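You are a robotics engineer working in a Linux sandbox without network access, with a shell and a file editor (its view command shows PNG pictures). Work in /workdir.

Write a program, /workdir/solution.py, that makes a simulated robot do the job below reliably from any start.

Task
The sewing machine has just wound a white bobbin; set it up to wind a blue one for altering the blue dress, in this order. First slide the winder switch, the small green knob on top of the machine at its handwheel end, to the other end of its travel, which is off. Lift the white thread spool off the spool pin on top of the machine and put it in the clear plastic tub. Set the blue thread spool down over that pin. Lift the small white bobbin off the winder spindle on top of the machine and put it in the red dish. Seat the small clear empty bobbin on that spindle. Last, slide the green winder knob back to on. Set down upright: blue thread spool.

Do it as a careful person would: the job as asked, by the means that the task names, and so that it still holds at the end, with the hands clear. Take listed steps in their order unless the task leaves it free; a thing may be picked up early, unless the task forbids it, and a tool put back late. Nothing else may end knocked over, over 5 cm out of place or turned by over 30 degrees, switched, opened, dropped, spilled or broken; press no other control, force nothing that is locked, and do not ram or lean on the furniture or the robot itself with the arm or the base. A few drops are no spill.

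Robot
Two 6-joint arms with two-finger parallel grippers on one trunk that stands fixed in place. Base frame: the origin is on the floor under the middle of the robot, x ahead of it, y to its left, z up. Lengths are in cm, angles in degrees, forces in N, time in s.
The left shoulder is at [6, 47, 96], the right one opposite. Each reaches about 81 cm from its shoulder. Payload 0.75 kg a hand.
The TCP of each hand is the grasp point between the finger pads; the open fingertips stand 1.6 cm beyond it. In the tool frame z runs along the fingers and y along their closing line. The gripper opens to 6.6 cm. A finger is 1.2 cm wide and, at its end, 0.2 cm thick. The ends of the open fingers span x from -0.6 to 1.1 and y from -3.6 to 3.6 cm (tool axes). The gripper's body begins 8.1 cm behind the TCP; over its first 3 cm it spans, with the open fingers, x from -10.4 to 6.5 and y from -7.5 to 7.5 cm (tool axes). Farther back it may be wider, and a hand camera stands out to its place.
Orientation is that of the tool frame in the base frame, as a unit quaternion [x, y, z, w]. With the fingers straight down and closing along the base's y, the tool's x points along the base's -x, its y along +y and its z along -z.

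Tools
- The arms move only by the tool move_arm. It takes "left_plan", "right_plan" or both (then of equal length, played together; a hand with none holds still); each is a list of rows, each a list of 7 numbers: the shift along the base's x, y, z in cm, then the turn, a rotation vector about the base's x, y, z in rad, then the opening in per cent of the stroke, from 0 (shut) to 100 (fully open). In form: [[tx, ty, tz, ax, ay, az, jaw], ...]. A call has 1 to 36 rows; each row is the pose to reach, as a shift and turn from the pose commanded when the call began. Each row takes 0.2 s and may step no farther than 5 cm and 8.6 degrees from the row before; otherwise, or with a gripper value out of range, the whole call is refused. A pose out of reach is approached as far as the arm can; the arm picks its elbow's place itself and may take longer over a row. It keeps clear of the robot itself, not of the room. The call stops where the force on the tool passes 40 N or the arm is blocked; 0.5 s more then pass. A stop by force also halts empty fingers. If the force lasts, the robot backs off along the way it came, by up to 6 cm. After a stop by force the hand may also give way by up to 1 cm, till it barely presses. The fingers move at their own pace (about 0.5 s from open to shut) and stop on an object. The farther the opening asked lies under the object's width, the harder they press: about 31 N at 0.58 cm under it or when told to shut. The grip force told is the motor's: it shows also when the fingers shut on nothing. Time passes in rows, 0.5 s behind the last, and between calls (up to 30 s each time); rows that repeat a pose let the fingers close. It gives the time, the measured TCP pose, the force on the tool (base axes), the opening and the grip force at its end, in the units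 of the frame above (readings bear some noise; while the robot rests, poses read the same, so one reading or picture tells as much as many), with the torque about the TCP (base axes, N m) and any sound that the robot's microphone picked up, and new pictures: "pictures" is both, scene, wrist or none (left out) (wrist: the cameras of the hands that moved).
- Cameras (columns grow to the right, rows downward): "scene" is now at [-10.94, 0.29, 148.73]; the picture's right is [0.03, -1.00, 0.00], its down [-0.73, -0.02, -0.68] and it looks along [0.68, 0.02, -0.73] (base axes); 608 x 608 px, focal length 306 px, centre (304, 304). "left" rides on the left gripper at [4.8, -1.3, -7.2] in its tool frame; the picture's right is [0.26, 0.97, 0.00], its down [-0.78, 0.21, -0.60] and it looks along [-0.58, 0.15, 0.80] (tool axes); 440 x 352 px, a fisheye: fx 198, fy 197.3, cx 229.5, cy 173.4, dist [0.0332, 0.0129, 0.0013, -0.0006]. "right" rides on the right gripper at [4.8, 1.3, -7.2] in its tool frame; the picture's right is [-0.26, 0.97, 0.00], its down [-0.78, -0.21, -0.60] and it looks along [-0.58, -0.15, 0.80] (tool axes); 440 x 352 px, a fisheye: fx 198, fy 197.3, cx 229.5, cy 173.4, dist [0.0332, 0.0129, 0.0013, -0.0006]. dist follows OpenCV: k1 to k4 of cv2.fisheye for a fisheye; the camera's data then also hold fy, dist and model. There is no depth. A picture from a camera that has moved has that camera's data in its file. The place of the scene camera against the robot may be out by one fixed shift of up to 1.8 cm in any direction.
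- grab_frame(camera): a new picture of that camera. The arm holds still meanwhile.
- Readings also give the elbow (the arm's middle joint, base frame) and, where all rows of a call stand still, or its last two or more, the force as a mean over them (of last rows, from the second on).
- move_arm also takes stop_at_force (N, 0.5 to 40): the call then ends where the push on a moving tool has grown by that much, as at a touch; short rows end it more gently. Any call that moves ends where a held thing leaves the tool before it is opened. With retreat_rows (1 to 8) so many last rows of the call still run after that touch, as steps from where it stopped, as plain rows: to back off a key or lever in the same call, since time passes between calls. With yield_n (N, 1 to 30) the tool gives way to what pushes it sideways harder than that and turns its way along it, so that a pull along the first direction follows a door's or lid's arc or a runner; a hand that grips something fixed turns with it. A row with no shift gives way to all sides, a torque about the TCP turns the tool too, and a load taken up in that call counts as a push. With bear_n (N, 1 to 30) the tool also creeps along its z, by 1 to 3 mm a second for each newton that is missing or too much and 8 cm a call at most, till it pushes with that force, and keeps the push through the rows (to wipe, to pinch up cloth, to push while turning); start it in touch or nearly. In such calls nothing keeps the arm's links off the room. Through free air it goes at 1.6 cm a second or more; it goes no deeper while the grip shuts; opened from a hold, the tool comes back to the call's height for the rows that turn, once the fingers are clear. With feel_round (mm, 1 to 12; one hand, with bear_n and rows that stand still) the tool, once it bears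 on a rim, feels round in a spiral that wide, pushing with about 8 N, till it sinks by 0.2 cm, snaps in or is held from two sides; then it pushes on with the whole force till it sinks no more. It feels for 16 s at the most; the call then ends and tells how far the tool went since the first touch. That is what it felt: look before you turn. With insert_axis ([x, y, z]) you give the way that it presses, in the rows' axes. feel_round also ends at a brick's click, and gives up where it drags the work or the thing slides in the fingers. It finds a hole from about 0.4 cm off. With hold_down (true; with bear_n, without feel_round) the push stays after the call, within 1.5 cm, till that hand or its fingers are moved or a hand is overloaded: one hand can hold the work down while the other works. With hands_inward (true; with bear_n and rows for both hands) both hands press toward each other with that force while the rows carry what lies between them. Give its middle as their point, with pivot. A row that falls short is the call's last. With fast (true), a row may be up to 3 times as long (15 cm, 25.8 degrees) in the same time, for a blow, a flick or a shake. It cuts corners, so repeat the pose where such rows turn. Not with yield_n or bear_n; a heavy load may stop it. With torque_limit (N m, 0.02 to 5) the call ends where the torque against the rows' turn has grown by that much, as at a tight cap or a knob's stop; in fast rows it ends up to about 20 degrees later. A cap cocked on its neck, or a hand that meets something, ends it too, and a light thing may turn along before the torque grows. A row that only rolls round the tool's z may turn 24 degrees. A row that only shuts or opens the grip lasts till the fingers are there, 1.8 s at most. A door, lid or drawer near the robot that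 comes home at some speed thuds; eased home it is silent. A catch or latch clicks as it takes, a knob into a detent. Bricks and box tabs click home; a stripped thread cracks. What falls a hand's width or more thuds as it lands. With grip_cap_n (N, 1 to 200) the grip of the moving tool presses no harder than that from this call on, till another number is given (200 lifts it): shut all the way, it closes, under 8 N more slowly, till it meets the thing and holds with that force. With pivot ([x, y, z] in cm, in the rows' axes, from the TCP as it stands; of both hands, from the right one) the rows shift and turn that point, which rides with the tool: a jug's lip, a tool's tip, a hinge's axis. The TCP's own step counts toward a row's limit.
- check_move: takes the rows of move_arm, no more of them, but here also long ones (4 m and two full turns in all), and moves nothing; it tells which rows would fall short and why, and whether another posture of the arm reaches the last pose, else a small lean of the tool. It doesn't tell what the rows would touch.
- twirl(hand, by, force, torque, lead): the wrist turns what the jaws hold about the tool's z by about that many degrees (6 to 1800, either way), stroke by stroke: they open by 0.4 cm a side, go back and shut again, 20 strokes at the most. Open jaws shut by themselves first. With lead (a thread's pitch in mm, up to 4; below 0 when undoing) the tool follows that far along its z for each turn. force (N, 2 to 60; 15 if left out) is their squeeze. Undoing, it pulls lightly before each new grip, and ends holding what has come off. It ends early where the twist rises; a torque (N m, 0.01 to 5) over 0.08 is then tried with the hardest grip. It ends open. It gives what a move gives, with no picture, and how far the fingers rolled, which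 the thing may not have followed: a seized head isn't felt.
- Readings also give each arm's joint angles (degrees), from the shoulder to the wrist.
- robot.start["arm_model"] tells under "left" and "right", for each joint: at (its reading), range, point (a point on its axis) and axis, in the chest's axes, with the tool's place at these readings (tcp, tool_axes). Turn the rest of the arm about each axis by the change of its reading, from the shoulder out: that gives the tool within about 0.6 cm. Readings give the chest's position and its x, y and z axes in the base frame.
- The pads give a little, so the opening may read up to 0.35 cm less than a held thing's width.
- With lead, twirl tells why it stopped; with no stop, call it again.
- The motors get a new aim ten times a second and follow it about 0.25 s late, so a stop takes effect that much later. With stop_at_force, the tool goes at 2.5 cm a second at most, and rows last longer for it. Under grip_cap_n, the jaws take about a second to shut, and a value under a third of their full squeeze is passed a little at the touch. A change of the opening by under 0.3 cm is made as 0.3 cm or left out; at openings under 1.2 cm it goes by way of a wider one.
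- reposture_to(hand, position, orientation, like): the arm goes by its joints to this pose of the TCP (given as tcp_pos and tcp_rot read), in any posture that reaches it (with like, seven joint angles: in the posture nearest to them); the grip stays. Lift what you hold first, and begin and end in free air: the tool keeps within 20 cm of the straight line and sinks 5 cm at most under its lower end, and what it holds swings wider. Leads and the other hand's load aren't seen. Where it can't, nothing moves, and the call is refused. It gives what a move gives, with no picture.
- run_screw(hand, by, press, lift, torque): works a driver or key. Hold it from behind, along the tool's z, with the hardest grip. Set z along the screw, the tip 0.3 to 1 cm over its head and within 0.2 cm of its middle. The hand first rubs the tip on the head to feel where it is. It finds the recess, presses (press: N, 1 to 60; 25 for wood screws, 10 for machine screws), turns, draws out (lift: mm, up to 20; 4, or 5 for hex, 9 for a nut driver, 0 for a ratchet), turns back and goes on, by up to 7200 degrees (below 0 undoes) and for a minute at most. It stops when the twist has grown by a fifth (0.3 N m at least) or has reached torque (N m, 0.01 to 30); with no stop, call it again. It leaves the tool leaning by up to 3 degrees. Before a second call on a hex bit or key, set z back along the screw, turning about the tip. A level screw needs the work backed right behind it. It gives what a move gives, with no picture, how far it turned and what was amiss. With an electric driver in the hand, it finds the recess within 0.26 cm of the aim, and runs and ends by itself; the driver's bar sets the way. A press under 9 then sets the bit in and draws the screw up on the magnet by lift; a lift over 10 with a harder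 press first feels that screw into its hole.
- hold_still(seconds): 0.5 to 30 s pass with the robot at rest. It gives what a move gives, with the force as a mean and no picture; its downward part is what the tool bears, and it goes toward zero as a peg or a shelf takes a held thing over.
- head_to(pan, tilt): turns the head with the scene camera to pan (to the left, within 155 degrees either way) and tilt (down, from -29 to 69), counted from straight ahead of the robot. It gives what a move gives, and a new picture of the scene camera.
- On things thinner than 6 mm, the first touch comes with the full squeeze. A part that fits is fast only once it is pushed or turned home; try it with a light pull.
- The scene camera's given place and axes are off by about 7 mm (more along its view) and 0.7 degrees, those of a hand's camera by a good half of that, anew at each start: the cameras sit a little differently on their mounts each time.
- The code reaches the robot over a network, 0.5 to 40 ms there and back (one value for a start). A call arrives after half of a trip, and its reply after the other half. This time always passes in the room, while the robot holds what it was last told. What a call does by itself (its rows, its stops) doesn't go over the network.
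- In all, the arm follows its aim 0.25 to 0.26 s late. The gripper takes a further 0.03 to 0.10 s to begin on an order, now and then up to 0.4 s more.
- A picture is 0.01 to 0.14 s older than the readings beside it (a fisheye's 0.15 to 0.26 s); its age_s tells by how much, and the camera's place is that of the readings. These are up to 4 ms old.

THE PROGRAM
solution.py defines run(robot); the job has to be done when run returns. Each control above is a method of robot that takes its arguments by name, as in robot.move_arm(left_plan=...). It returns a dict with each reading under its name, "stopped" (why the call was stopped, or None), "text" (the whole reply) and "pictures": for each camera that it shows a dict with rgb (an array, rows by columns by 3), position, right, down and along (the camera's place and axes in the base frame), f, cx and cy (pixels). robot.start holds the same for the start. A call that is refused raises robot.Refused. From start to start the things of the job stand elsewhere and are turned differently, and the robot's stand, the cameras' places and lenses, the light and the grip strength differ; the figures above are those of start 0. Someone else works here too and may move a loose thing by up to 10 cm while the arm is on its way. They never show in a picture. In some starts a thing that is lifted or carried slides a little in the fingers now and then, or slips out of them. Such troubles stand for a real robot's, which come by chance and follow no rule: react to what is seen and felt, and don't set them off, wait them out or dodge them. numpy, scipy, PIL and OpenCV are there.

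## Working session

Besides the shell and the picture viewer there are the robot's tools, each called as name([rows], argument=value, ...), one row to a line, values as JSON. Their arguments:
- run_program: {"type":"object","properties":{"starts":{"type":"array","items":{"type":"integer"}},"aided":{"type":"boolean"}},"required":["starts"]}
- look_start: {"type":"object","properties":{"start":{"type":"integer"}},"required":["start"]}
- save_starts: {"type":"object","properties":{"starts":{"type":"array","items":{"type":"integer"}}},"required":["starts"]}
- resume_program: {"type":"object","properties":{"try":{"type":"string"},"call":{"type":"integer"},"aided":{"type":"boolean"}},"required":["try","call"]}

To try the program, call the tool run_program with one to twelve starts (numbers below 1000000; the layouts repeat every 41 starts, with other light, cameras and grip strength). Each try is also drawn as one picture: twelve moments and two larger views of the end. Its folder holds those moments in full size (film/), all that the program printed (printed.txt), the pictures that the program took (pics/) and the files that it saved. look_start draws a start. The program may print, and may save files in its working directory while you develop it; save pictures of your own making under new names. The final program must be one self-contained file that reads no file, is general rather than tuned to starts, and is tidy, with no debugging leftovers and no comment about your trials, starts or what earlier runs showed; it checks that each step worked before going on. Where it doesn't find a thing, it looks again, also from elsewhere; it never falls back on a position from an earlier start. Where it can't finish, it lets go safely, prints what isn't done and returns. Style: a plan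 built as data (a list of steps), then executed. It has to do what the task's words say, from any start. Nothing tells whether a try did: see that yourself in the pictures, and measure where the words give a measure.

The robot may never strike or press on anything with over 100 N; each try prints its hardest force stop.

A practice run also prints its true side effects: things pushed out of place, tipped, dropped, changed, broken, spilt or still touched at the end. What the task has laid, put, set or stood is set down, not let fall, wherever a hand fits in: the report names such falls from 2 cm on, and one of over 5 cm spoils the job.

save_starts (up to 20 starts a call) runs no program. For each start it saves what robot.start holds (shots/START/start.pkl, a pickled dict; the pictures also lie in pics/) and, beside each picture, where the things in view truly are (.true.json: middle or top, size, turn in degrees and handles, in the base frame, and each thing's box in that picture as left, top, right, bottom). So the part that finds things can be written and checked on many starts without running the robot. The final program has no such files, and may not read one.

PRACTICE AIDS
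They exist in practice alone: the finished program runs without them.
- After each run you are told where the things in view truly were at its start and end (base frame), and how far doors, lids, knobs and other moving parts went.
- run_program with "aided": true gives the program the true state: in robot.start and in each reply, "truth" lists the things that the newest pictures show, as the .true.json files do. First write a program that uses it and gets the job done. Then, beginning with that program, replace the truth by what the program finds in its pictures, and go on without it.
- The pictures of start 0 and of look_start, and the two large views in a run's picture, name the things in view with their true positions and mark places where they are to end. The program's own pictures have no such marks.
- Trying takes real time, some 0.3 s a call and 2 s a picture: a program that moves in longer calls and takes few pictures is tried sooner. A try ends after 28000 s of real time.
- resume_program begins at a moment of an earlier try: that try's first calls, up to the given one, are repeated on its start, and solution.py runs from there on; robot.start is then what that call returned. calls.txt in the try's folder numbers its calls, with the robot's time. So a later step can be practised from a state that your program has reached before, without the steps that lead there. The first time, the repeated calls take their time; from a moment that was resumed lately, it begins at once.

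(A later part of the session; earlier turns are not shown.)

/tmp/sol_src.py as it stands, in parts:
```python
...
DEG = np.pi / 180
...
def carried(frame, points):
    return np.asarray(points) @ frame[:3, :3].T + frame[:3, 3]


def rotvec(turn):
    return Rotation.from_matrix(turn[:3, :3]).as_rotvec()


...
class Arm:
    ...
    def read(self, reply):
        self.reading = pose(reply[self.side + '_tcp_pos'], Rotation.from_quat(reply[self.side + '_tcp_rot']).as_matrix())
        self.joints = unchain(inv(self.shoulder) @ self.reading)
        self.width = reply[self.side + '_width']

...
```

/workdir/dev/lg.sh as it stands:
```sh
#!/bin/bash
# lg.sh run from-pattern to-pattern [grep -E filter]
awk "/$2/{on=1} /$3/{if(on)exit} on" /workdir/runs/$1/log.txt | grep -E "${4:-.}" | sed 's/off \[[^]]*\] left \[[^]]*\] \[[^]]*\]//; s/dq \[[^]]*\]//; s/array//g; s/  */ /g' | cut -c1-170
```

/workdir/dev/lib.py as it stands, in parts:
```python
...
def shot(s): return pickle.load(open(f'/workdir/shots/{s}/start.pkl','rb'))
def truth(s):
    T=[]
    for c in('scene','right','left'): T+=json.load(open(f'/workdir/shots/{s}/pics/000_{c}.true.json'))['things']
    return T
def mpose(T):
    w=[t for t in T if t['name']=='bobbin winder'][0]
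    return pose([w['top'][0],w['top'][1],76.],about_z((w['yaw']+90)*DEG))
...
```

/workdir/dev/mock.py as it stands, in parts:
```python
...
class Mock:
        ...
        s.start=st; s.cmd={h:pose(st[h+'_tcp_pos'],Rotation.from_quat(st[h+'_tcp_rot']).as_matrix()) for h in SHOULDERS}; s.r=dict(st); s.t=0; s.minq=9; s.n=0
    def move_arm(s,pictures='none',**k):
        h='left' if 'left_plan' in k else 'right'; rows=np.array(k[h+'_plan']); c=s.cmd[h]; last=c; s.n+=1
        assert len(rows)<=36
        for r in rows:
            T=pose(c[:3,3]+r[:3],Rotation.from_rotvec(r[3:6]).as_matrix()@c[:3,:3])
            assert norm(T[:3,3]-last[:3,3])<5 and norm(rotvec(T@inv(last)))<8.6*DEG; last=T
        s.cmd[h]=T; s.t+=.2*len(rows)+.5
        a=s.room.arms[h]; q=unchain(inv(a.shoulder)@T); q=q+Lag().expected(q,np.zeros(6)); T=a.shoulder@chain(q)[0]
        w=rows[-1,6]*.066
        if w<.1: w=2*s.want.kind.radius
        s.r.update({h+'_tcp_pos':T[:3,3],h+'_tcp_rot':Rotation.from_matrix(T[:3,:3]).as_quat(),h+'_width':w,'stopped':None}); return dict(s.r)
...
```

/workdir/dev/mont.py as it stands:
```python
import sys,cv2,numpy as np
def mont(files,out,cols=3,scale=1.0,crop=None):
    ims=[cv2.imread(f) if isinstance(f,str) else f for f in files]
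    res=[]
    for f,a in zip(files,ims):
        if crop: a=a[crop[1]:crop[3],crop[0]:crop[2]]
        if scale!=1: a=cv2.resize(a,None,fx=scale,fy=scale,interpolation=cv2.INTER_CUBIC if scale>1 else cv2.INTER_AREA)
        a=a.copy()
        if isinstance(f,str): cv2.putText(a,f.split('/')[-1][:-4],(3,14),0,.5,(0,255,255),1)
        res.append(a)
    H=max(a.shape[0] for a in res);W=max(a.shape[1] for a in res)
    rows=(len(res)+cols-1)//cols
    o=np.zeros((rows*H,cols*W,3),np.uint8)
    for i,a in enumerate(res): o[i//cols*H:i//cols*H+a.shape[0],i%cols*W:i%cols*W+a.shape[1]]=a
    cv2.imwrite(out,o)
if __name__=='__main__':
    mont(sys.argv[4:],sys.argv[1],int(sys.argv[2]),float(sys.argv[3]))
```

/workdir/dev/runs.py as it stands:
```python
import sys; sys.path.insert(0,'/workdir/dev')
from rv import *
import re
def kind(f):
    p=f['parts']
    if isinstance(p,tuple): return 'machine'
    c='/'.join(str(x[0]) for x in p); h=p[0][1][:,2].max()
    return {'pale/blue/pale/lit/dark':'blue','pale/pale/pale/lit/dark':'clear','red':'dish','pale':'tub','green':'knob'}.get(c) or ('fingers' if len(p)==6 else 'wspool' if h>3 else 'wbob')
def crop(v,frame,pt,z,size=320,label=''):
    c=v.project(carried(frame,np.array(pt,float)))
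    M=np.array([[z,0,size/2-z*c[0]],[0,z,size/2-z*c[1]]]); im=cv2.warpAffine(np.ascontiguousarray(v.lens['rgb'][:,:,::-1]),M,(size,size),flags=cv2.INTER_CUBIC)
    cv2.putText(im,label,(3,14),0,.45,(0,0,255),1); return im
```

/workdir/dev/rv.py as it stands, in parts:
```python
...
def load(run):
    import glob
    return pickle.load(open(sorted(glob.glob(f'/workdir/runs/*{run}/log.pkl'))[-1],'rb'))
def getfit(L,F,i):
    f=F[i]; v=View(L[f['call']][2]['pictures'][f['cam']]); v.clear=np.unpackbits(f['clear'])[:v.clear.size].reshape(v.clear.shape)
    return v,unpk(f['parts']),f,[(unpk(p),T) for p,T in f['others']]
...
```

run_program(starts=[41,42,43,44])

```text
start 41: the program ran to its end; ended at 517 s after 213 calls; force stops 0; side effects: blue spool tipped; picture: runs/013_start41/film.png
truly, at the start (base frame, cm): winder switch middle [51.0, -17.2, 104.9], slid to 1.4 (shut 0.0, open 1.4); thread spool middle [53.0, -6.0, 106.4], turned -90.0 degrees; notions tub middle [41.0, 42.9, 78.5], turned 103.0 degrees; thread spool middle [53.2, -36.2, 78.1], turned -65.0 degrees; spool pin top [53.0, -6.0, 104.3], turned -90.0 degrees; wound bobbin middle [51.0, -14.5, 105.0], turned -90.0 degrees; pin dish middle [39.2, -38.3, 77.5], turned -71.0 degrees; bobbin winder top [51.0, -14.5, 104.4], turned -90.0 degrees; handwheel middle [51.5, -22.1, 98.8], turned to -0.0 degrees (shut 0.0, open 360.0); stitch pattern dial middle [43.8, -14.3, 98.1], turned to 0.0 degrees (shut 0.0, open 90.0); power switch middle [48.0, -21.1, 86.4], slid to -0.0 (shut 0.0, open 1.4); stitch length dial middle [43.8, -14.3, 90.5], turned to 0.0 degrees (shut 0.0, open 180.0)
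truly, at the end (base frame, cm): winder switch middle [51.0, -17.2, 104.9], slid to 1.4 (shut 0.0, open 1.4); thread spool middle [41.1, 42.9, 78.5], turned 0.0 degrees; notions tub middle [41.1, 42.9, 78.5], turned 103.0 degrees; thread spool middle [53.1, -6.0, 106.4], turned 23.0 degrees; spool pin top [53.0, -6.0, 104.3], turned -90.0 degrees; wound bobbin middle [39.4, -38.1, 79.0], turned 175.0 degrees; pin dish middle [39.2, -38.3, 77.5], turned -71.0 degrees; empty bobbin middle [51.0, -14.5, 105.0], turned -14.0 degrees; bobbin winder top [51.0, -14.5, 104.4], turned -90.0 degrees; handwheel middle [51.5, -22.1, 98.8], turned to -0.0 degrees (shut 0.0, open 360.0); stitch pattern dial middle [43.8, -14.3, 98.1], turned to 0.0 degrees (shut 0.0, open 90.0); power switch middle [48.0, -21.1, 86.4], slid to -0.0 (shut 0.0, open 1.4); stitch length dial middle [43.8, -14.3, 90.5], turned to 0.0 degrees (shut 0.0, open 180.0)
truly, parts that move: winder switch slides from 0 (shut) to 14 (open) mm: 14 at the start, -0 to 14 on the way, 14 at the end; handwheel turns from 0 (shut) to 360 (open) degrees: -0 at the start, -0 to -0 on the way, -0 at the end; stitch pattern dial turns from 0 (shut) to 90 (open) degrees: 0 at the start, 0 to 0 on the way, 0 at the end; power switch slides from 0 (shut) to 14 (open) mm: -0 at the start, -0 to -0 on the way, -0 at the end; stitch length dial turns from 0 (shut) to 180 (open) degrees: 0 at the start, 0 to 0 on the way, 0 at the end; reverse lever slides from 0 (shut) to 12 (open) mm: -0 at the start, -0 to -0 on the way, -0 at the end; presser foot lever turns from 0 (shut) to 20 (open) degrees: 19.9 at the start, 19.6 to 19.9 on the way, 19.6 at the end; start button slides from 0 (shut) to 2 (open) mm: -0 at the start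, -0 to -0 on the way, -0 at the end
faults [('drop', 'blue spool', 'right', 17), ('drop', 'clear bobbin', 'right', 11), ('drop', 'white bobbin', 'right', 48)]
done: the machine is set up to wind the blue bobbin
calls 213 cpu 150 troubles ['c76 the blue spool left the fingers', 'c122 the white bobbin left the fingers', 'c168 the clear bobbin left the fingers']

start 42: the program ran to its end; ended at 522 s after 214 calls; force stops 0; side effects: none; picture: runs/013_start42/film.png
truly, at the start (base frame, cm): winder switch middle [51.0, -17.2, 104.9], slid to 1.4 (shut 0.0, open 1.4); thread spool middle [53.0, -6.0, 106.4], turned -90.0 degrees; notions tub middle [40.8, 54.5, 78.5], turned -94.0 degrees; thread spool middle [48.0, -30.6, 78.1], turned 172.0 degrees; spool pin top [53.0, -6.0, 104.3], turned -90.0 degrees; wound bobbin middle [51.0, -14.5, 105.0], turned -90.0 degrees; pin dish middle [37.1, -32.4, 77.5], turned -110.0 degrees; empty bobbin middle [49.6, -38.7, 76.6], turned -172.0 degrees; bobbin winder top [51.0, -14.5, 104.4], turned -90.0 degrees; handwheel middle [51.5, -22.1, 98.8], turned to -0.0 degrees (shut 0.0, open 360.0); stitch pattern dial middle [43.8, -14.3, 98.1], turned to 0.0 degrees (shut 0.0, open 90.0); stitch length dial middle [43.8, -14.3, 90.5], turned to 0.0 degrees (shut 0.0, open 180.0)
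truly, at the end (base frame, cm): winder switch middle [51.2, -17.2, 104.9], slid to 1.4 (shut 0.0, open 1.4); thread spool middle [42.2, 54.5, 78.5], turned -60.0 degrees; notions tub middle [41.0, 54.6, 78.5], turned -94.0 degrees; thread spool middle [53.2, -5.9, 106.4], turned 151.0 degrees; spool pin top [53.1, -6.0, 104.3], turned -90.0 degrees; wound bobbin middle [37.6, -32.5, 78.9], turned 3.0 degrees; pin dish middle [37.1, -32.4, 77.5], turned -110.0 degrees; empty bobbin middle [51.2, -14.5, 105.0], turned -107.0 degrees; bobbin winder top [51.1, -14.5, 104.4], turned -90.0 degrees; handwheel middle [51.7, -22.1, 98.8], turned to -0.0 degrees (shut 0.0, open 360.0); stitch pattern dial middle [44.0, -14.3, 98.1], turned to 0.0 degrees (shut 0.0, open 90.0); power switch middle [48.2, -21.1, 86.4], slid to -0.0 (shut 0.0, open 1.4); stitch length dial middle [44.0, -14.3, 90.5], turned to 0.0 degrees (shut 0.0, open 180.0)
truly, parts that move: winder switch slides from 0 (shut) to 14 (open) mm: 14 at the start, -0 to 14 on the way, 14 at the end; handwheel turns from 0 (shut) to 360 (open) degrees: -0 at the start, -0 to -0 on the way, -0 at the end; stitch pattern dial turns from 0 (shut) to 90 (open) degrees: 0 at the start, 0 to 0 on the way, 0 at the end; stitch length dial turns from 0 (shut) to 180 (open) degrees: 0 at the start, 0 to 0 on the way, 0 at the end; reverse lever slides from 0 (shut) to 12 (open) mm: -0 at the start, -0 to -0 on the way, -0 at the end; presser foot lever turns from 0 (shut) to 20 (open) degrees: 19.9 at the start, 19.5 to 19.9 on the way, 19.5 at the end; start button slides from 0 (shut) to 2 (open) mm: -0 at the start, -0 to -0 on the way, -0 at the end; power switch slides from 0 (shut) to 14 (open) mm: -0 at the start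, -0 to -0 on the way, -0 at the end
faults [('drop', 'blue spool', 'right', 13), ('drop', 'clear bobbin', 'right', 15), ('drop', 'white bobbin', 'right', 32)]
done: the machine is set up to wind the blue bobbin
calls 214 cpu 148 troubles ['c77 the blue spool left the fingers', 'c124 the white bobbin left the fingers', 'c162 the clear bobbin left the fingers']

start 43: the program ran to its end; ended at 502 s after 205 calls; force stops 0; side effects: none; picture: runs/013_start43/film.png
truly, at the start (base frame, cm): thread spool middle [48.0, -11.0, 106.4], turned -90.0 degrees; notions tub middle [45.1, 53.1, 78.5], turned -112.0 degrees; thread spool middle [37.1, -32.9, 78.1], turned 61.0 degrees; spool pin top [48.0, -11.0, 104.3], turned -90.0 degrees; wound bobbin middle [46.0, -19.5, 105.0], turned -90.0 degrees; pin dish middle [40.2, -45.6, 77.5], turned 62.0 degrees; empty bobbin middle [42.2, -35.4, 76.6], turned 42.0 degrees; bobbin winder top [46.0, -19.5, 104.4], turned -90.0 degrees; handwheel middle [46.5, -27.1, 98.8], turned to -0.0 degrees (shut 0.0, open 360.0); stitch pattern dial middle [38.8, -19.3, 98.1], turned to 0.0 degrees (shut 0.0, open 90.0); power switch middle [43.0, -26.1, 86.4], slid to -0.0 (shut 0.0, open 1.4); stitch length dial middle [38.8, -19.3, 90.5], turned to 0.0 degrees (shut 0.0, open 180.0); reverse lever middle [39.9, -11.1, 96.9], slid to -0.0 (shut 0.0, open 1.2)
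truly, at the end (base frame, cm): thread spool middle [45.6, 53.0, 78.5], turned -71.0 degrees; notions tub middle [45.2, 53.1, 78.5], turned -112.0 degrees; thread spool middle [48.0, -11.1, 106.4], turned 133.0 degrees; spool pin top [48.0, -11.0, 104.3], turned -90.0 degrees; wound bobbin middle [40.5, -45.5, 79.0], turned 20.0 degrees; pin dish middle [40.2, -45.8, 77.5], turned 61.0 degrees; empty bobbin middle [46.0, -19.5, 105.0], turned 140.0 degrees; bobbin winder top [46.0, -19.5, 104.4], turned -90.0 degrees; handwheel middle [46.5, -27.1, 98.8], turned to -0.0 degrees (shut 0.0, open 360.0); stitch pattern dial middle [38.8, -19.3, 98.1], turned to 0.0 degrees (shut 0.0, open 90.0); power switch middle [43.0, -26.1, 86.4], slid to -0.0 (shut 0.0, open 1.4); stitch length dial middle [38.8, -19.2, 90.5], turned to 0.0 degrees (shut 0.0, open 180.0); reverse lever middle [39.9, -11.1, 96.9], slid to -0.0 (shut 0.0, open 1.2)
truly, parts that move: handwheel turns from 0 (shut) to 360 (open) degrees: -0 at the start, -0 to -0 on the way, -0 at the end; stitch pattern dial turns from 0 (shut) to 90 (open) degrees: 0 at the start, 0 to 0 on the way, 0 at the end; power switch slides from 0 (shut) to 14 (open) mm: -0 at the start, -0 to -0 on the way, -0 at the end; stitch length dial turns from 0 (shut) to 180 (open) degrees: 0 at the start, 0 to 0 on the way, 0 at the end; reverse lever slides from 0 (shut) to 12 (open) mm: -0 at the start, -0 to -0 on the way, -0 at the end; presser foot lever turns from 0 (shut) to 20 (open) degrees: 19.9 at the start, 19.7 to 19.9 on the way, 19.7 at the end; start button slides from 0 (shut) to 2 (open) mm: -0 at the start, -0 to -0 on the way, -0 at the end; winder switch slides from 0 (shut) to 14 (open) mm: 14 at the start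, -0 to 14 on the way, 14 at the end
faults [('drop', 'blue spool', 'right', 16), ('drop', 'clear bobbin', 'right', 14), ('drop', 'white bobbin', 'right', 36)]
done: the machine is set up to wind the blue bobbin
calls 205 cpu 145 troubles ['c75 the blue spool left the fingers', 'c121 the white bobbin left the fingers', 'c126 the white bobbin is no longer where it was', 'c167 the clear bobbin left the fingers']

start 44: the program ran to its end; ended at 238 s after 80 calls; force stops 0; side effects: blue spool tipped; blue spool was dropped, not set down; thread spool was let fall 14 cm into its place; picture: runs/013_start44/film.png
truly, at the start (base frame, cm): winder switch middle [51.0, -17.2, 104.9], slid to 1.4 (shut 0.0, open 1.4); thread spool middle [53.0, -6.0, 106.4], turned -90.0 degrees; notions tub middle [42.0, 59.7, 78.5], turned 60.0 degrees; thread spool middle [46.7, -28.8, 78.1], turned -126.0 degrees; spool pin top [53.0, -6.0, 104.3], turned -90.0 degrees; wound bobbin middle [51.0, -14.5, 105.0], turned -90.0 degrees; pin dish middle [37.7, -38.6, 77.5], turned -111.0 degrees; empty bobbin middle [55.5, -44.5, 76.6], turned 153.0 degrees; bobbin winder top [51.0, -14.5, 104.4], turned -90.0 degrees; handwheel middle [51.5, -22.1, 98.8], turned to -0.0 degrees (shut 0.0, open 360.0); stitch pattern dial middle [43.8, -14.3, 98.1], turned to 0.0 degrees (shut 0.0, open 90.0); power switch middle [48.0, -21.1, 86.4], slid to -0.0 (shut 0.0, open 1.4); stitch length dial middle [43.8, -14.3, 90.5], turned to 0.0 degrees (shut 0.0, open 180.0)
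truly, at the end (base frame, cm): winder switch middle [49.6, -17.2, 104.9], slid to 0.0 (shut 0.0, open 1.4); thread spool middle [42.4, 59.9, 78.5], turned -70.0 degrees; notions tub middle [42.2, 59.7, 78.5], turned 60.0 degrees; thread spool middle [57.7, -26.6, 77.4], turned 99.0 degrees; spool pin top [53.0, -6.0, 104.3], turned -90.0 degrees; wound bobbin middle [51.0, -14.5, 105.0], turned -90.0 degrees; pin dish middle [37.7, -38.6, 77.5], turned -111.0 degrees; empty bobbin middle [55.5, -44.5, 76.6], turned 153.0 degrees; bobbin winder top [51.0, -14.5, 104.4], turned -90.0 degrees; handwheel middle [51.5, -22.1, 98.8], turned to 0.0 degrees (shut 0.0, open 360.0); stitch pattern dial middle [43.8, -14.3, 98.1], turned to 0.0 degrees (shut 0.0, open 90.0); power switch middle [48.0, -21.1, 86.4], slid to -0.0 (shut 0.0, open 1.4); stitch length dial middle [43.8, -14.3, 90.5], turned to 0.0 degrees (shut 0.0, open 180.0)
truly, parts that move: winder switch slides from 0 (shut) to 14 (open) mm: 14 at the start, -0 to 14 on the way, 0 at the end; handwheel turns from 0 (shut) to 360 (open) degrees: -0 at the start, -0 to -0 on the way, 0 at the end; stitch pattern dial turns from 0 (shut) to 90 (open) degrees: 0 at the start, 0 to 0 on the way, 0 at the end; power switch slides from 0 (shut) to 14 (open) mm: -0 at the start, -0 to -0 on the way, -0 at the end; stitch length dial turns from 0 (shut) to 180 (open) degrees: 0 at the start, 0 to 0 on the way, 0 at the end; reverse lever slides from 0 (shut) to 12 (open) mm: -0 at the start, -0 to -0 on the way, -0 at the end; presser foot lever turns from 0 (shut) to 20 (open) degrees: 19.9 at the start, 19.7 to 19.9 on the way, 19.7 at the end; winder spindle turns from 0 (shut) to 360 (open) degrees: -0 at the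 start, -0 to -0 on the way, 0 at the end
faults [('drop', 'blue spool', 'right', 19), ('drop', 'clear bobbin', 'right', 19), ('drop', 'white bobbin', 'right', 47)]
not done: set the blue spool on the pin (no hand has room at the blue spool)
not done: put the white bobbin in the dish
not done: seat the clear bobbin on the spindle
not done: slide the winder switch to on
calls 80 cpu 93 troubles ['c75 the blue spool left the fingers', 'c78 no hand has room at the blue spool', 'c79 no hand has room at the blue spool', 'c79 no hand has room at the blue spool', 'c79 no hand has room at the blue spool', 'c79 no hand has room at the blue spool', 'c79 no hand has room at the blue spool', 'c79 no hand has room at the blue spool']
```

```bash
cd /workdir; python - <<'E'
exec(open('/workdir/dev/runs.py').read())
ims=[]
for run in ('013_start41','013_start42','013_start43','013_start44'):
    L,F=load(run); seen=set(); n=0
    for i,f in enumerate(F):
        p=f['parts']
        if isinstance(p,tuple) or len(p)<2 or p[1][0]!='blue' or f['res'][2]<.7 or f['call'] in seen: continue
        seen.add(f['call'])
        if f['call']<66: continue
        v,parts,f,o=getfit(L,F,i); T=f['res'][0]; d=norm(T[:3,3]+2.1*T[:3,2])
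        n+=1
        if n in (2,4,5,6,8,10) or run[-1]=='4': ims.append(crop(v,T,(0,0,2.1),d/7,200,f"{run[-2:]} c{f['call']} {p[3][0]}"))
mont(ims,'/tmp/m.png',6,1)
E
dev/lg.sh 013_start41 "XX" "== take.*white bob" "^==|spot|sight|XX|best|way|load" | head -40; dev/lg.sh 013_start42 "== read_switch call2[0-9][0-9]" "zzz" " C at|green"
```

```text
 XX c76 the blue spool left the fingers
== search call77 ['', 'blue spool']
== look_at call77 ['right', '', '']
 spot blue spool [ -0.61 -32.55 0. ] True (([ 0.11, -37.56, 1.43]), ([-0.07, 1. , 0. ]), False)
 best_grasp right blue spool 0.21 (97, 55)
== take call79 ['right', 'blue spool', '', '']
 sight blue spool True [ -0.03 -37.5 1.34]
 sight blue spool True [ -0.02 -37.54 1.27]
 sight blue spool True [ -0.04 -37.56 1.29]
 look False tool [ -0.39 -33.66 3.43] load blue spool grip [ 0.29 -0.01 1.02] tilt 56.1 foot [ -0.22 -37.47 2.77] axis [-2.53 57.24]
== thread_onto call89 ['right', '']
 way (([ 2. , 8.5, 28.3]), 40, 0)
 look True tool [ 1.51 8.02 38.79] load blue spool grip [ 0.27 -0. 1.03] tilt 56.1 foot [ 2.02 8.47 34.98] axis [ 0.54 -0.07]
 look True tool [ 1.56 8.06 38.15] load blue spool grip [ 0.28 -0.01 1.04] tilt 56.1 foot [ 2.12 8.51 34.34] axis [-0.21 -0.06]
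 look True tool [ 1.46 8.05 37.5 ] load blue spool grip [ 0.28 -0.01 1.06] tilt 56.5 foot [ 2. 8.49 33.68] axis [0.48 0.23]
 look True tool [ 1.45 8. 36.55] load blue spool grip [ 0.27 -0.01 1.07] tilt 56.8 foot [ 2.02 8.46 32.74] axis [0.14 0.24]
== let_go call106 ['right']
 sight blue spool True [ 2.04 8.53 28.3 ]
 best_grasp right white bobbin 0.31 (50, 25)
 fit#192 call204 green share 0.91 n 64 moved [-0.7 0.01 0.02] [-0. -0. 0.]
 r call209 t510 n11 C at [ 0.29 -3.09 30.22] err [-0.26 -0.14 0.05] w 2.16 F [6.2, 2.1, 5.0]
 r call210 t512 n2 C at [ 0.11 -2.87 30.01] err [ 0.11 0.08 -0.16] w 2.11 F [16.1, 8.4, 5.4]
 fit#194 call213 green share 0.96 n 70 moved [0.71 0.01 0.02] [-0. -0. -0.]
```

View /tmp/m.png

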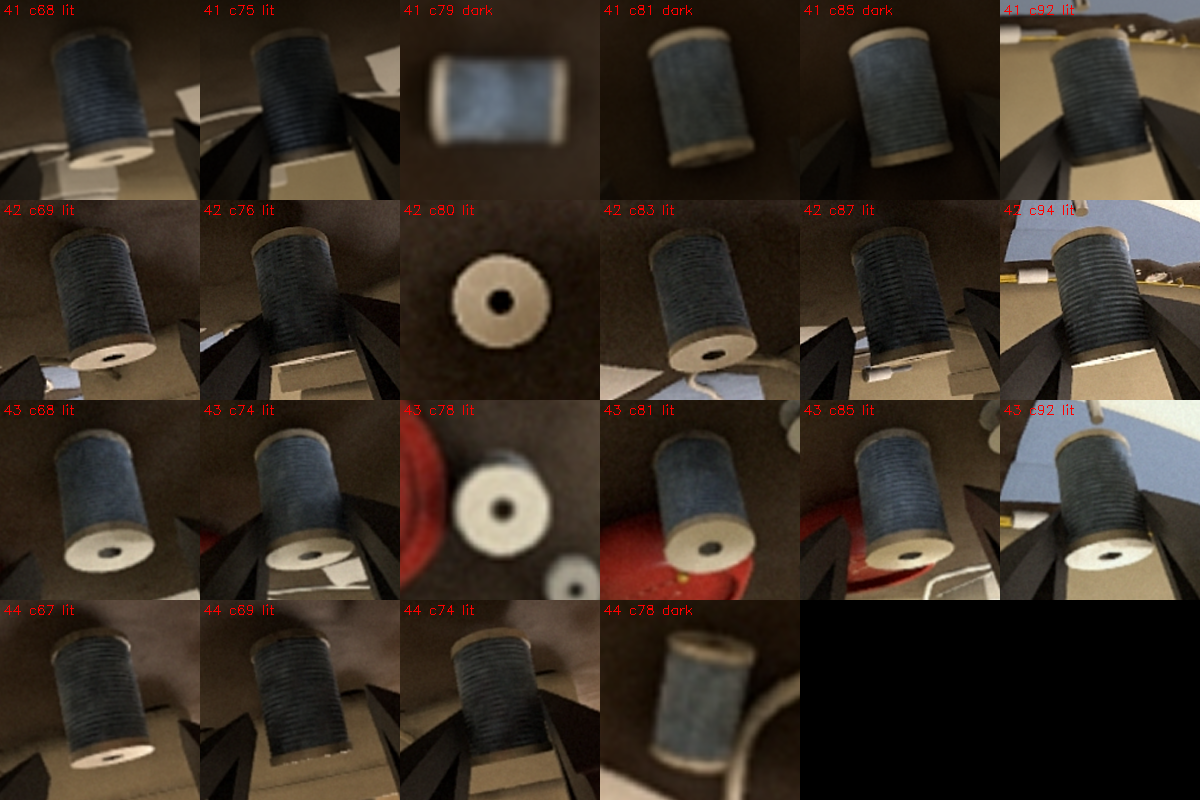

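```bash
cd /workdir; python - <<'E'
exec(open('/workdir/dev/runs.py').read())
L,F=load('011_start29'); ims=[]
for c in (63,123,125,131,140,143):
    for cc in range(c,c+3):
        P=L[cc][2].get('pictures',{})
        if 'right' in P:
            im=np.ascontiguousarray(P['right']['rgb'][:,:,::-1]); im=(255*(im/255.)**.6).astype(np.uint8); cv2.putText(im,str(cc),(3,14),0,.5,(0,255,255),1); ims.append(im); break
mont(ims,'/tmp/m.png',3,1)
E
ls runs/011_start29/film; cat dev/mock.py
```

```text
00_0s.png
01_16s.png
02_33s.png
03_68s.png
04_105s.png
05_136s.png
06_186s.png
07_226s.png
08_274s.png
09_333s.png
10_391s.png
11_439s.png
import sys; sys.path.insert(0,'/workdir/dev')
import lib
from lib import *
G=lib.__dict__
class Mock:
    class Refused(Exception): pass
    def __init__(s,st):
        s.start=st; s.cmd={h:pose(st[h+'_tcp_pos'],Rotation.from_quat(st[h+'_tcp_rot']).as_matrix()) for h in SHOULDERS}; s.r=dict(st); s.t=0; s.minq=9; s.n=0
    def move_arm(s,pictures='none',**k):
        h='left' if 'left_plan' in k else 'right'; rows=np.array(k[h+'_plan']); c=s.cmd[h]; last=c; s.n+=1
        assert len(rows)<=36
        for r in rows:
            T=pose(c[:3,3]+r[:3],Rotation.from_rotvec(r[3:6]).as_matrix()@c[:3,:3])
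            assert norm(T[:3,3]-last[:3,3])<5 and norm(rotvec(T@inv(last)))<8.6*DEG; last=T
        s.cmd[h]=T; s.t+=.2*len(rows)+.5
        a=s.room.arms[h]; q=unchain(inv(a.shoulder)@T); q=q+Lag().expected(q,np.zeros(6)); T=a.shoulder@chain(q)[0]
        w=rows[-1,6]*.066
        if w<.1: w=2*s.want.kind.radius
        s.r.update({h+'_tcp_pos':T[:3,3],h+'_tcp_rot':Rotation.from_matrix(T[:3,:3]).as_quat(),h+'_width':w,'stopped':None}); return dict(s.r)
def trial(s,edit=None,verbose=False):
    T=truth(s); M=mpose(T); rob=Mock(shot(s)); place={}
    for t in T:
        if 'centre' in t and t['centre'][2]<82: place[{'notions tub':'tub','thread spool':'blue spool','pin dish':'dish','empty bobbin':'clear bobbin'}[t['name']]]=inv(M)@pose((*t['centre'][:2],76),about_z(t['yaw']*DEG))
    place.setdefault('clear bobbin',pose((0,-11,0)))
    if edit: M=edit(M,place)
    notes=[]
    def find_machine(room):
        rob.room=room; room.stand=np.r_[M[:3,3],rotvec(M)[2]]; room.arms={h:Arm(room,h) for h in SHOULDERS}
    def look(a): a.mount=np.eye(4); return True
    def search(room,t):
        if t.name!='tub': look_at(room.arms['right'],RIGHT_OF_MACHINE,20)
        for n in (['tub'] if t.name=='tub' else ('blue spool','dish','clear bobbin')): room.things[n].pose=place[n].copy()
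    st=[0]
    def read_switch(a):
        st[0]+=1; return SWITCH[['on','off','off','on'][(st[0]-1)%4]]
    def take(a,t,fr,tilt): rob.want=t; notes.append(f'{a.side[0]}T({np.degrees(np.arctan2(fr[1,0],fr[0,0])):.0f},{tilt})'); return O['take'](a,t,fr,tilt)
    def way_into(a,b):
        m,w=best_way(a,b,a.load,a.load.pose); notes.append(f'{a.side[0]}P({w and w[1]},{w and w[2]}){m:.1f}'); return O['way_into'](a,b)
    def bg(a,t,b):
        r=O["best_grasp"](a,t,b); notes.append(f"{a.side[0]}m{r[0]:.1f}"); return r
    def lower(a,t,d):
        peck=d==.8; a.slide(raised(t,-d if peck else 0),pace=.35,free=False); return 0 if peck else d
    def fp(a,b,c):
        r=O['find_path'](a,b,c)
        if r is None or len(r)>1: notes.append(f'<{r and len(r)}>')
        return r
    def db(a): notes.append('!!')
    Arm.look=look; Lag.learn=lambda *a:None
    G.update(search=search,read_switch=read_switch,sight=lambda *a,**k:True,take=take,way_into=way_into,best_grasp=bg,lower=lower,find_path=fp,draw_back=db,print=lambda s:notes.append(s[:90]) if s[0]=='n' else 0)
    PLAN[0]=(PLAN[0][0],find_machine,{})
    t0=time.time(); run(rob); print(s,M[:2,3],'t%.0f n%d cpu%.0f'%(rob.t,rob.n,time.time()-t0),' '.join(notes),flush=True)
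O=dict(G)
if __name__=='__main__':
    for s in map(int,sys.argv[1:]): trial(s)
```

View /tmp/m.png

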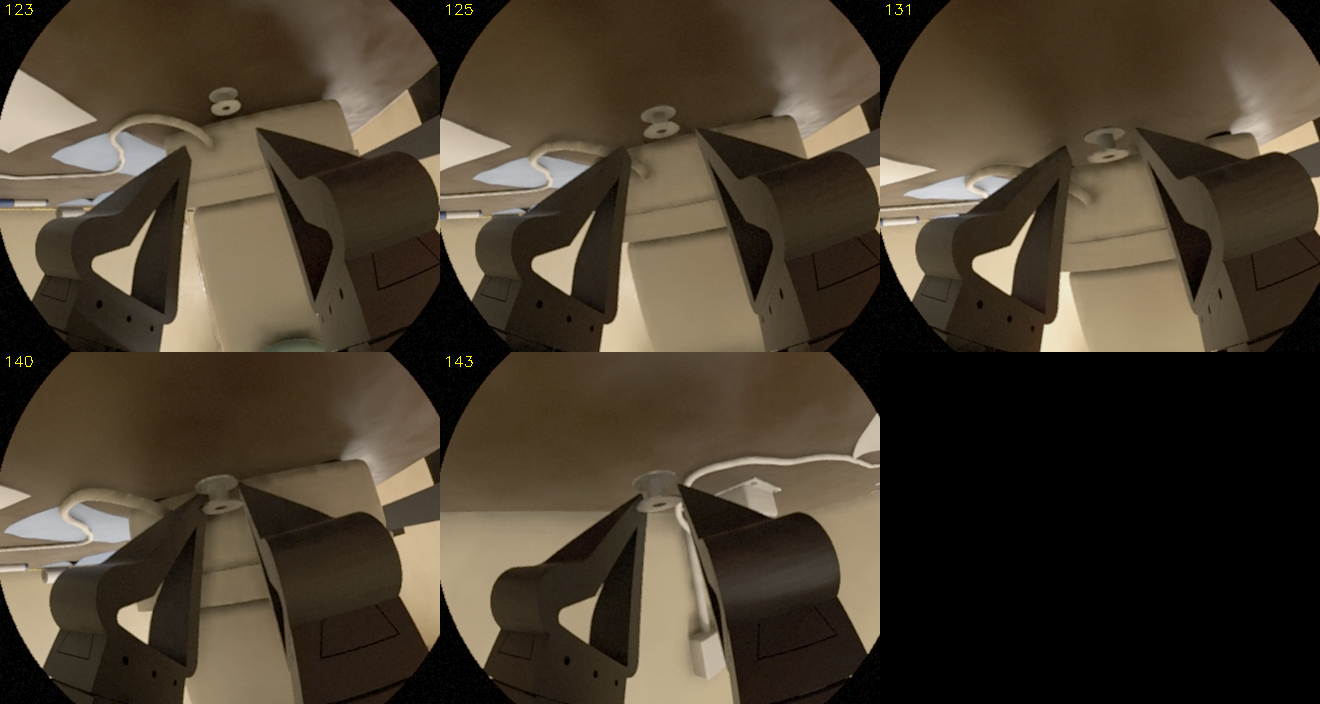

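```bash
cd /workdir; cat dev/lib.py | head -40; python - <<'E'
import sys; sys.path.insert(0,'/workdir/dev')
from lib import *
from collections import Counter
C=Counter()
for s in range(30):
    T=truth(s); M=mpose(T); st=shot(s)
    B=inv(M); C[(round(B[0,3],1),round(B[1,3],1),round(rotvec(B)[2]/DEG))]+=1
    P={}
    for t in T:
        if 'centre' in t and t['centre'][2]<82: P[t['name'][:5]]=np.round(carried(B,(*t['centre'][:2],76))[:2]).astype(int).tolist()
    print(s,np.round(B[:2,3],1),round(rotvec(B)[2]/DEG),P)
print(C)
E
```

```text
import glob,sys,types,os; os.environ["OMP_NUM_THREADS"]=os.environ["OPENBLAS_NUM_THREADS"]="1"
def source(): return ''.join(open(f).read() for f in sorted(glob.glob('/workdir/dev/src/*.py')))
exec(compile(source(),'/tmp/sol_src.py','exec')); open('/tmp/sol_src.py','w').write(source())
import pickle,json,time
from mont import mont
np.set_printoptions(suppress=True,linewidth=200,precision=2)
def shot(s): return pickle.load(open(f'/workdir/shots/{s}/start.pkl','rb'))
def truth(s):
    T=[]
    for c in('scene','right','left'): T+=json.load(open(f'/workdir/shots/{s}/pics/000_{c}.true.json'))['things']
    return T
def mpose(T):
    w=[t for t in T if t['name']=='bobbin winder'][0]
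    return pose([w['top'][0],w['top'][1],76.],about_z((w['yaw']+90)*DEG))
def overlay(v,parts,frame,backdrop='any',others=(),sc=2,im=None):
    if im is None:
        im=v.lens['rgb'][:,:,::-1].copy(); m=v.clear==0; im[m]=im[m]*.75+np.array([30,0,0])
        im=cv2.resize(im,None,fx=sc,fy=sc,interpolation=cv2.INTER_CUBIC)
    o=v.outline(parts,frame,backdrop,3,others)
    if len(o.points):
        u,n=v.trace(o,frame); k=v.shows(u)
        if k.any():
            off,q=v.edges(u[k],n[k],o.cues[k],2)
            for p,a,b in zip(u[k],off,q):
                cv2.circle(im,tuple(int(x) for x in (p+.5)*sc),1,(0,255,0) if b>0 and abs(a)<1.2 else (0,0,255) if b>0 else (255,0,255),-1)
    return im
0 [-51.   14.5] 0 {'notio': [-10, 57], 'threa': [2, -22], 'pin d': [-12, -24]}
1 [-51.   14.5] 0 {'notio': [-10, 69], 'threa': [-3, -16], 'pin d': [-14, -18], 'empty': [-1, -24]}
2 [-46.   19.5] 0 {'notio': [-1, 73], 'threa': [-9, -13], 'pin d': [-6, -26], 'empty': [-4, -16]}
3 [-51.   14.5] 0 {'notio': [-9, 74], 'threa': [-4, -14], 'pin d': [-13, -24], 'empty': [4, -30]}
4 [-51.   14.5] 0 {'notio': [-12, 74], 'threa': [6, -25], 'pin d': [-8, -25], 'empty': [4, -20]}
5 [-51.   14.5] 0 {'notio': [-6, 66], 'threa': [4, -11], 'pin d': [-12, -28], 'empty': [1, -23]}
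6 [-51.   14.5] 0 {'notio': [-7, 49], 'threa': [-2, -11], 'pin d': [-7, -23], 'empty': [5, -23]}
7 [-51.   14.5] 0 {'notio': [-3, 65], 'threa': [2, -17], 'pin d': [-9, -18], 'empty': [-2, -9]}
8 [-51.   14.5] 0 {'notio': [-9, 63], 'threa': [3, -16], 'pin d': [-11, -17], 'empty': [5, -27]}
9 [-51.   14.5] 0 {'notio': [-10, 68], 'threa': [-4, -16], 'pin d': [-9, -26], 'empty': [-2, -10]}
10 [-51.   14.5] 0 {'notio': [-1, 70], 'threa': [-3, -11], 'pin d': [-9, -29], 'empty': [-2, -17]}
11 [-51.   14.5] 0 {'notio': [0, 69], 'threa': [-6, -12], 'pin d': [-8, -25], 'empty': [7, -23]}
12 [-41.   14.5] 0 {'notio': [0, 74], 'threa': [-3, -13], 'pin d': [-11, -25], 'empty': [-1, -27]}
13 [-51.   14.5] 0 {'notio': [-6, 73], 'threa': [-5, -11], 'pin d': [-13, -19], 'empty': [5, -25]}
14 [-51.   14.5] 0 {'notio': [-13, 73], 'threa': [3, -14], 'pin d': [-12, -24], 'empty': [5, -24]}
15 [-76.   19.4] 45 {'notio': [-9, 56], 'threa': [3, -11], 'pin d': [-6, -20], 'empty': [1, -25]}
16 [-41.   14.5] 0 {'notio': [-1, 69], 'threa': [2, -11], 'pin d': [-8, -26], 'empty': [-4, -10]}
17 [-41.   14.5] 0 {'notio': [-7, 54], 'threa': [-2, -26], 'pin d': [-12, -19], 'empty': [-1, -19]}
18 [-51.   14.5] 0 {'notio': [-7, 58], 'threa': [2, -13], 'pin d': [-11, -26], 'empty': [4, -26]}
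19 [-46.   14.5] 0 {'notio': [-11, 65], 'threa': [-2, -29], 'pin d': [-7, -18], 'empty': [0, -11]}
20 [-51.   14.5] 0 {'notio': [-3, 56], 'threa': [3, -26], 'pin d': [-8, -18]}
21 [-51.   14.5] 0 {'notio': [-1, 63], 'threa': [0, -19], 'pin d': [-10, -14], 'empty': [6, -19]}
22 [-46.   19.5] 0 {'notio': [-8, 56], 'threa': [-2, -27], 'pin d': [-14, -29], 'empty': [-1, -20]}
23 [-51.   14.5] 0 {'notio': [-6, 52], 'threa': [6, -29], 'pin d': [-11, -24], 'empty': [3, -24]}
24 [-51.   14.5] 0 {'notio': [-11, 59], 'threa': [4, -22], 'pin d': [-1, -13], 'empty': [6, -28]}
25 [-81.   34.5] 45 {'notio': [-1, 60], 'threa': [7, -13], 'pin d': [-10, -16], 'empty': [1, -11]}
26 [-51.   19.5] 0 {'notio': [-9, 67], 'threa': [-10, -23], 'pin d': [-11, -13], 'empty': [2, -13]}
27 [-51.   14.5] 0 {'notio': [-3, 54], 'threa': [-1, -26], 'pin d': [-13, -20], 'empty': [-2, -15]}
28 [-56.   19.5] 0 {'notio': [-3, 65], 'threa': [4, -22], 'pin d': [-11, -25], 'empty': [4, -28]}
29 [-51.   14.5] 0 {'notio': [-4, 68], 'threa': [-12, -7], 'pin d': [-12, -23]}
Counter({(np.float64(-51.0), np.float64(14.5), 0): 20, (np.float64(-41.0), np.float64(14.5), 0): 3, (np.float64(-46.0), np.float64(19.5), 0): 2, (np.float64(-76.0), np.float64(19.4), 45): 1, (np.float64(-46.0), np.float64(14.5), 0): 1, (np.float64(-81.0), np.float64(34.5), 45): 1, (np.float64(-51.0), np.float64(19.5), 0): 1, (np.float64(-56.0), np.float64(19.5), 0): 1})
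```

```bash
cd /workdir; python - <<'E'
import glob,re,numpy as np
from collections import defaultdict
S=defaultdict(list); big=[]; spots=defaultdict(list)
for r in sorted(glob.glob('runs/01[0-3]_*')):
    ctx=''; last=None; fits=[]
    for l in open(r+'/log.txt'):
        if l.startswith('=='): ctx=l.split()[1]
        m=re.match(r'    fit#\d+ call\d+ (\S+) share (\S+) n (\d+)',l)
        if m:
            last=float(m[2])*min(int(m[3])/22,1)
            if m[1]!='machine': fits.append((round(last,2),'L' if m[1].endswith('dark/dark') else 'U'))
        m=re.match(r'  sight (.*) (True|False)',l)
        if m: S[m[1],ctx].append(last)
        m=re.match(r'  spot ([a-z ]+) \[.*\] (True|False) (.*)',l)
        if m: spots[m[1]].append((max(fits,default=(0,'')),m[3]!='None')); fits=[]
        if l.startswith('==') or l.startswith('  look') or l.startswith('  sight'): fits=[]
        m=re.match(r'  ([lr]) call(\d+) t\d+ n(\d+) at \[(.*?)\] err \[(.*?)\]',l)
        if m:
            e=np.array(m[5].split(),float)
            if np.linalg.norm(e)>.8: big.append((r[5:],ctx,m[1],m[2],m[3],np.array(m[4].split(),float).round().tolist(),e.tolist()))
for k in sorted(S): print(k,len(S[k]),np.round(sorted(S[k])[:7],2),'med %.2f'%np.median(S[k]))
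for k in spots: print(k,sorted(spots[k])[:12])
for b in big: print(b)
E
```

```text
('blue spool', 'let_go') 24 [0.75 0.78 0.78 0.78 0.79 0.8  0.8 ] med 0.85
('blue spool', 'take') 89 [0.17 0.22 0.7  0.71 0.74 0.75 0.75] med 0.87
('clear bobbin', 'let_go') 26 [0.69 0.72 0.75 0.76 0.77 0.78 0.81] med 0.86
('clear bobbin', 'take') 91 [0.   0.87 0.88 0.88 0.89 0.89 0.91] med 1.00
('dish', 'let_go') 24 [0.64 0.68 0.7  0.76 0.83 0.83 0.83] med 0.91
('dish', 'stand_in') 25 [0.03 0.72 0.75 0.78 0.8  0.8  0.81] med 0.88
('tub', 'let_go') 25 [0.88 0.92 0.92 0.93 0.93 0.95 0.95] med 0.96
('tub', 'stand_in') 26 [0.34 0.93 0.94 0.95 0.96 0.96 0.96] med 0.97
('white bobbin', 'let_go') 24 [0.65 0.65 0.75 0.76 0.78 0.8  0.83] med 0.89
('white bobbin', 'take') 85 [0.36 0.53 0.6  0.61 0.61 0.62 0.62] med 0.72
('white spool', 'let_go') 47 [0.83 0.89 0.9  0.9  0.9  0.91 0.91] med 0.96
('white spool', 'take') 146 [0.19 0.26 0.68 0.73 0.73 0.76 0.76] med 0.91
tub [((0.97, 'U'), True), ((1.0, 'U'), True), ((1.0, 'U'), True), ((1.0, 'U'), True), ((1.0, 'U'), True), ((1.0, 'U'), True), ((1.0, 'U'), True), ((1.0, 'U'), True), ((1.0, 'U'), True), ((1.0, 'U'), True), ((1.0, 'U'), True), ((1.0, 'U'), True)]
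dish [((0.85, 'U'), True), ((0.86, 'U'), True), ((0.89, 'U'), True), ((0.92, 'U'), True), ((0.95, 'U'), True), ((0.97, 'U'), True), ((0.98, 'U'), True), ((1.0, 'U'), True), ((1.0, 'U'), True), ((1.0, 'U'), True), ((1.0, 'U'), True), ((1.0, 'U'), True)]
clear bobbin [((0.85, 'U'), True), ((0.86, 'U'), True), ((0.86, 'U'), True), ((0.86, 'U'), True), ((0.86, 'U'), True), ((0.86, 'U'), True), ((0.87, 'U'), True), ((0.87, 'U'), True), ((0.87, 'U'), True), ((0.88, 'U'), True), ((0.88, 'U'), True), ((0.89, 'U'), True)]
blue spool [((0.41, 'U'), False), ((0.85, 'U'), True), ((0.93, 'U'), True), ((0.95, 'L'), True), ((0.97, 'U'), True), ((0.97, 'U'), True), ((0.97, 'U'), True), ((1.0, 'L'), True), ((1.0, 'U'), True), ((1.0, 'U'), True), ((1.0, 'U'), True), ((1.0, 'U'), True)]
white spool [((0.51, 'L'), False), ((0.52, 'U'), False), ((0.53, 'U'), False), ((0.64, 'L'), False), ((0.86, 'U'), True), ((0.94, 'U'), True), ((0.95, 'U'), True)]
white bobbin [((0.79, 'L'), True), ((0.84, 'U'), True), ((0.96, 'L'), True), ((1.0, 'U'), True), ((1.0, 'U'), True)]
('010_start10', 'read_switch', 'r', '152', '6', [0.0, -4.0, 36.0], [-0.19, -0.09, 1.62])
('010_start25', 'stand_in', 'r', '27', '29', [-1.0, 59.0, 10.0], [-0.31, -0.08, -1.12])
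('010_start7', 'read_switch', 'r', '183', '6', [0.0, -5.0, 35.0], [-0.18, 0.03, 1.13])
('011_start29', 'stand_in', 'r', '142', '58', [1.0, -34.0, 4.0], [-0.32, 0.71, -0.26])
('012_start45', 'take', 'r', '92', '8', [6.0, -26.0, 12.0], [0.69, -0.08, 2.01])
('012_start45', 'take', 'r', '119', '8', [-0.0, -0.0, 38.0], [0.08, -0.12, 0.94])
('012_start45', 'take', 'r', '139', '8', [5.0, -20.0, 11.0], [0.78, 0.02, 2.26])
('012_start46', 'take', 'l', '50', '4', [-1.0, 15.0, 37.0], [-0.05, -0.0, 0.9])
('012_start46', 'thread_onto', 'r', '80', '6', [1.0, -15.0, 12.0], [0.65, -0.12, 2.01])
('012_start46', 'thread_onto', 'r', '157', '6', [2.0, -24.0, 11.0], [0.74, 0.29, 2.19])
('013_start41', 'thread_onto', 'r', '77', '6', [-3.0, -30.0, 19.0], [0.11, -0.09, 1.14])
('013_start41', 'stand_in', 'r', '123', '6', [-7.0, -24.0, 20.0], [0.37, -0.26, 0.92])
('013_start41', 'thread_onto', 'r', '169', '6', [10.0, -17.0, 7.0], [0.77, -0.24, 0.55])
('013_start41', 'take', 'r', '172', '27', [7.0, -14.0, 6.0], [-0.18, 0.23, -0.84])
('013_start42', 'thread_onto', 'r', '78', '6', [-1.0, -19.0, 20.0], [0.35, 0.21, 1.9])
('013_start42', 'thread_onto', 'r', '163', '6', [3.0, -22.0, 19.0], [0.54, 0.11, 1.96])
('013_start43', 'stand_in', 'r', '122', '6', [2.0, -22.0, 30.0], [-0.03, -0.1, 1.36])
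('013_start43', 'take', 'r', '154', '41', [-4.0, -18.0, 7.0], [-0.19, -0.74, -0.28])
('013_start43', 'thread_onto', 'r', '168', '6', [-4.0, -20.0, 17.0], [0.71, -0.25, 1.14])
('013_start44', 'thread_onto', 'r', '76', '6', [4.0, -19.0, 26.0], [0.27, 0.04, 2.37])
```

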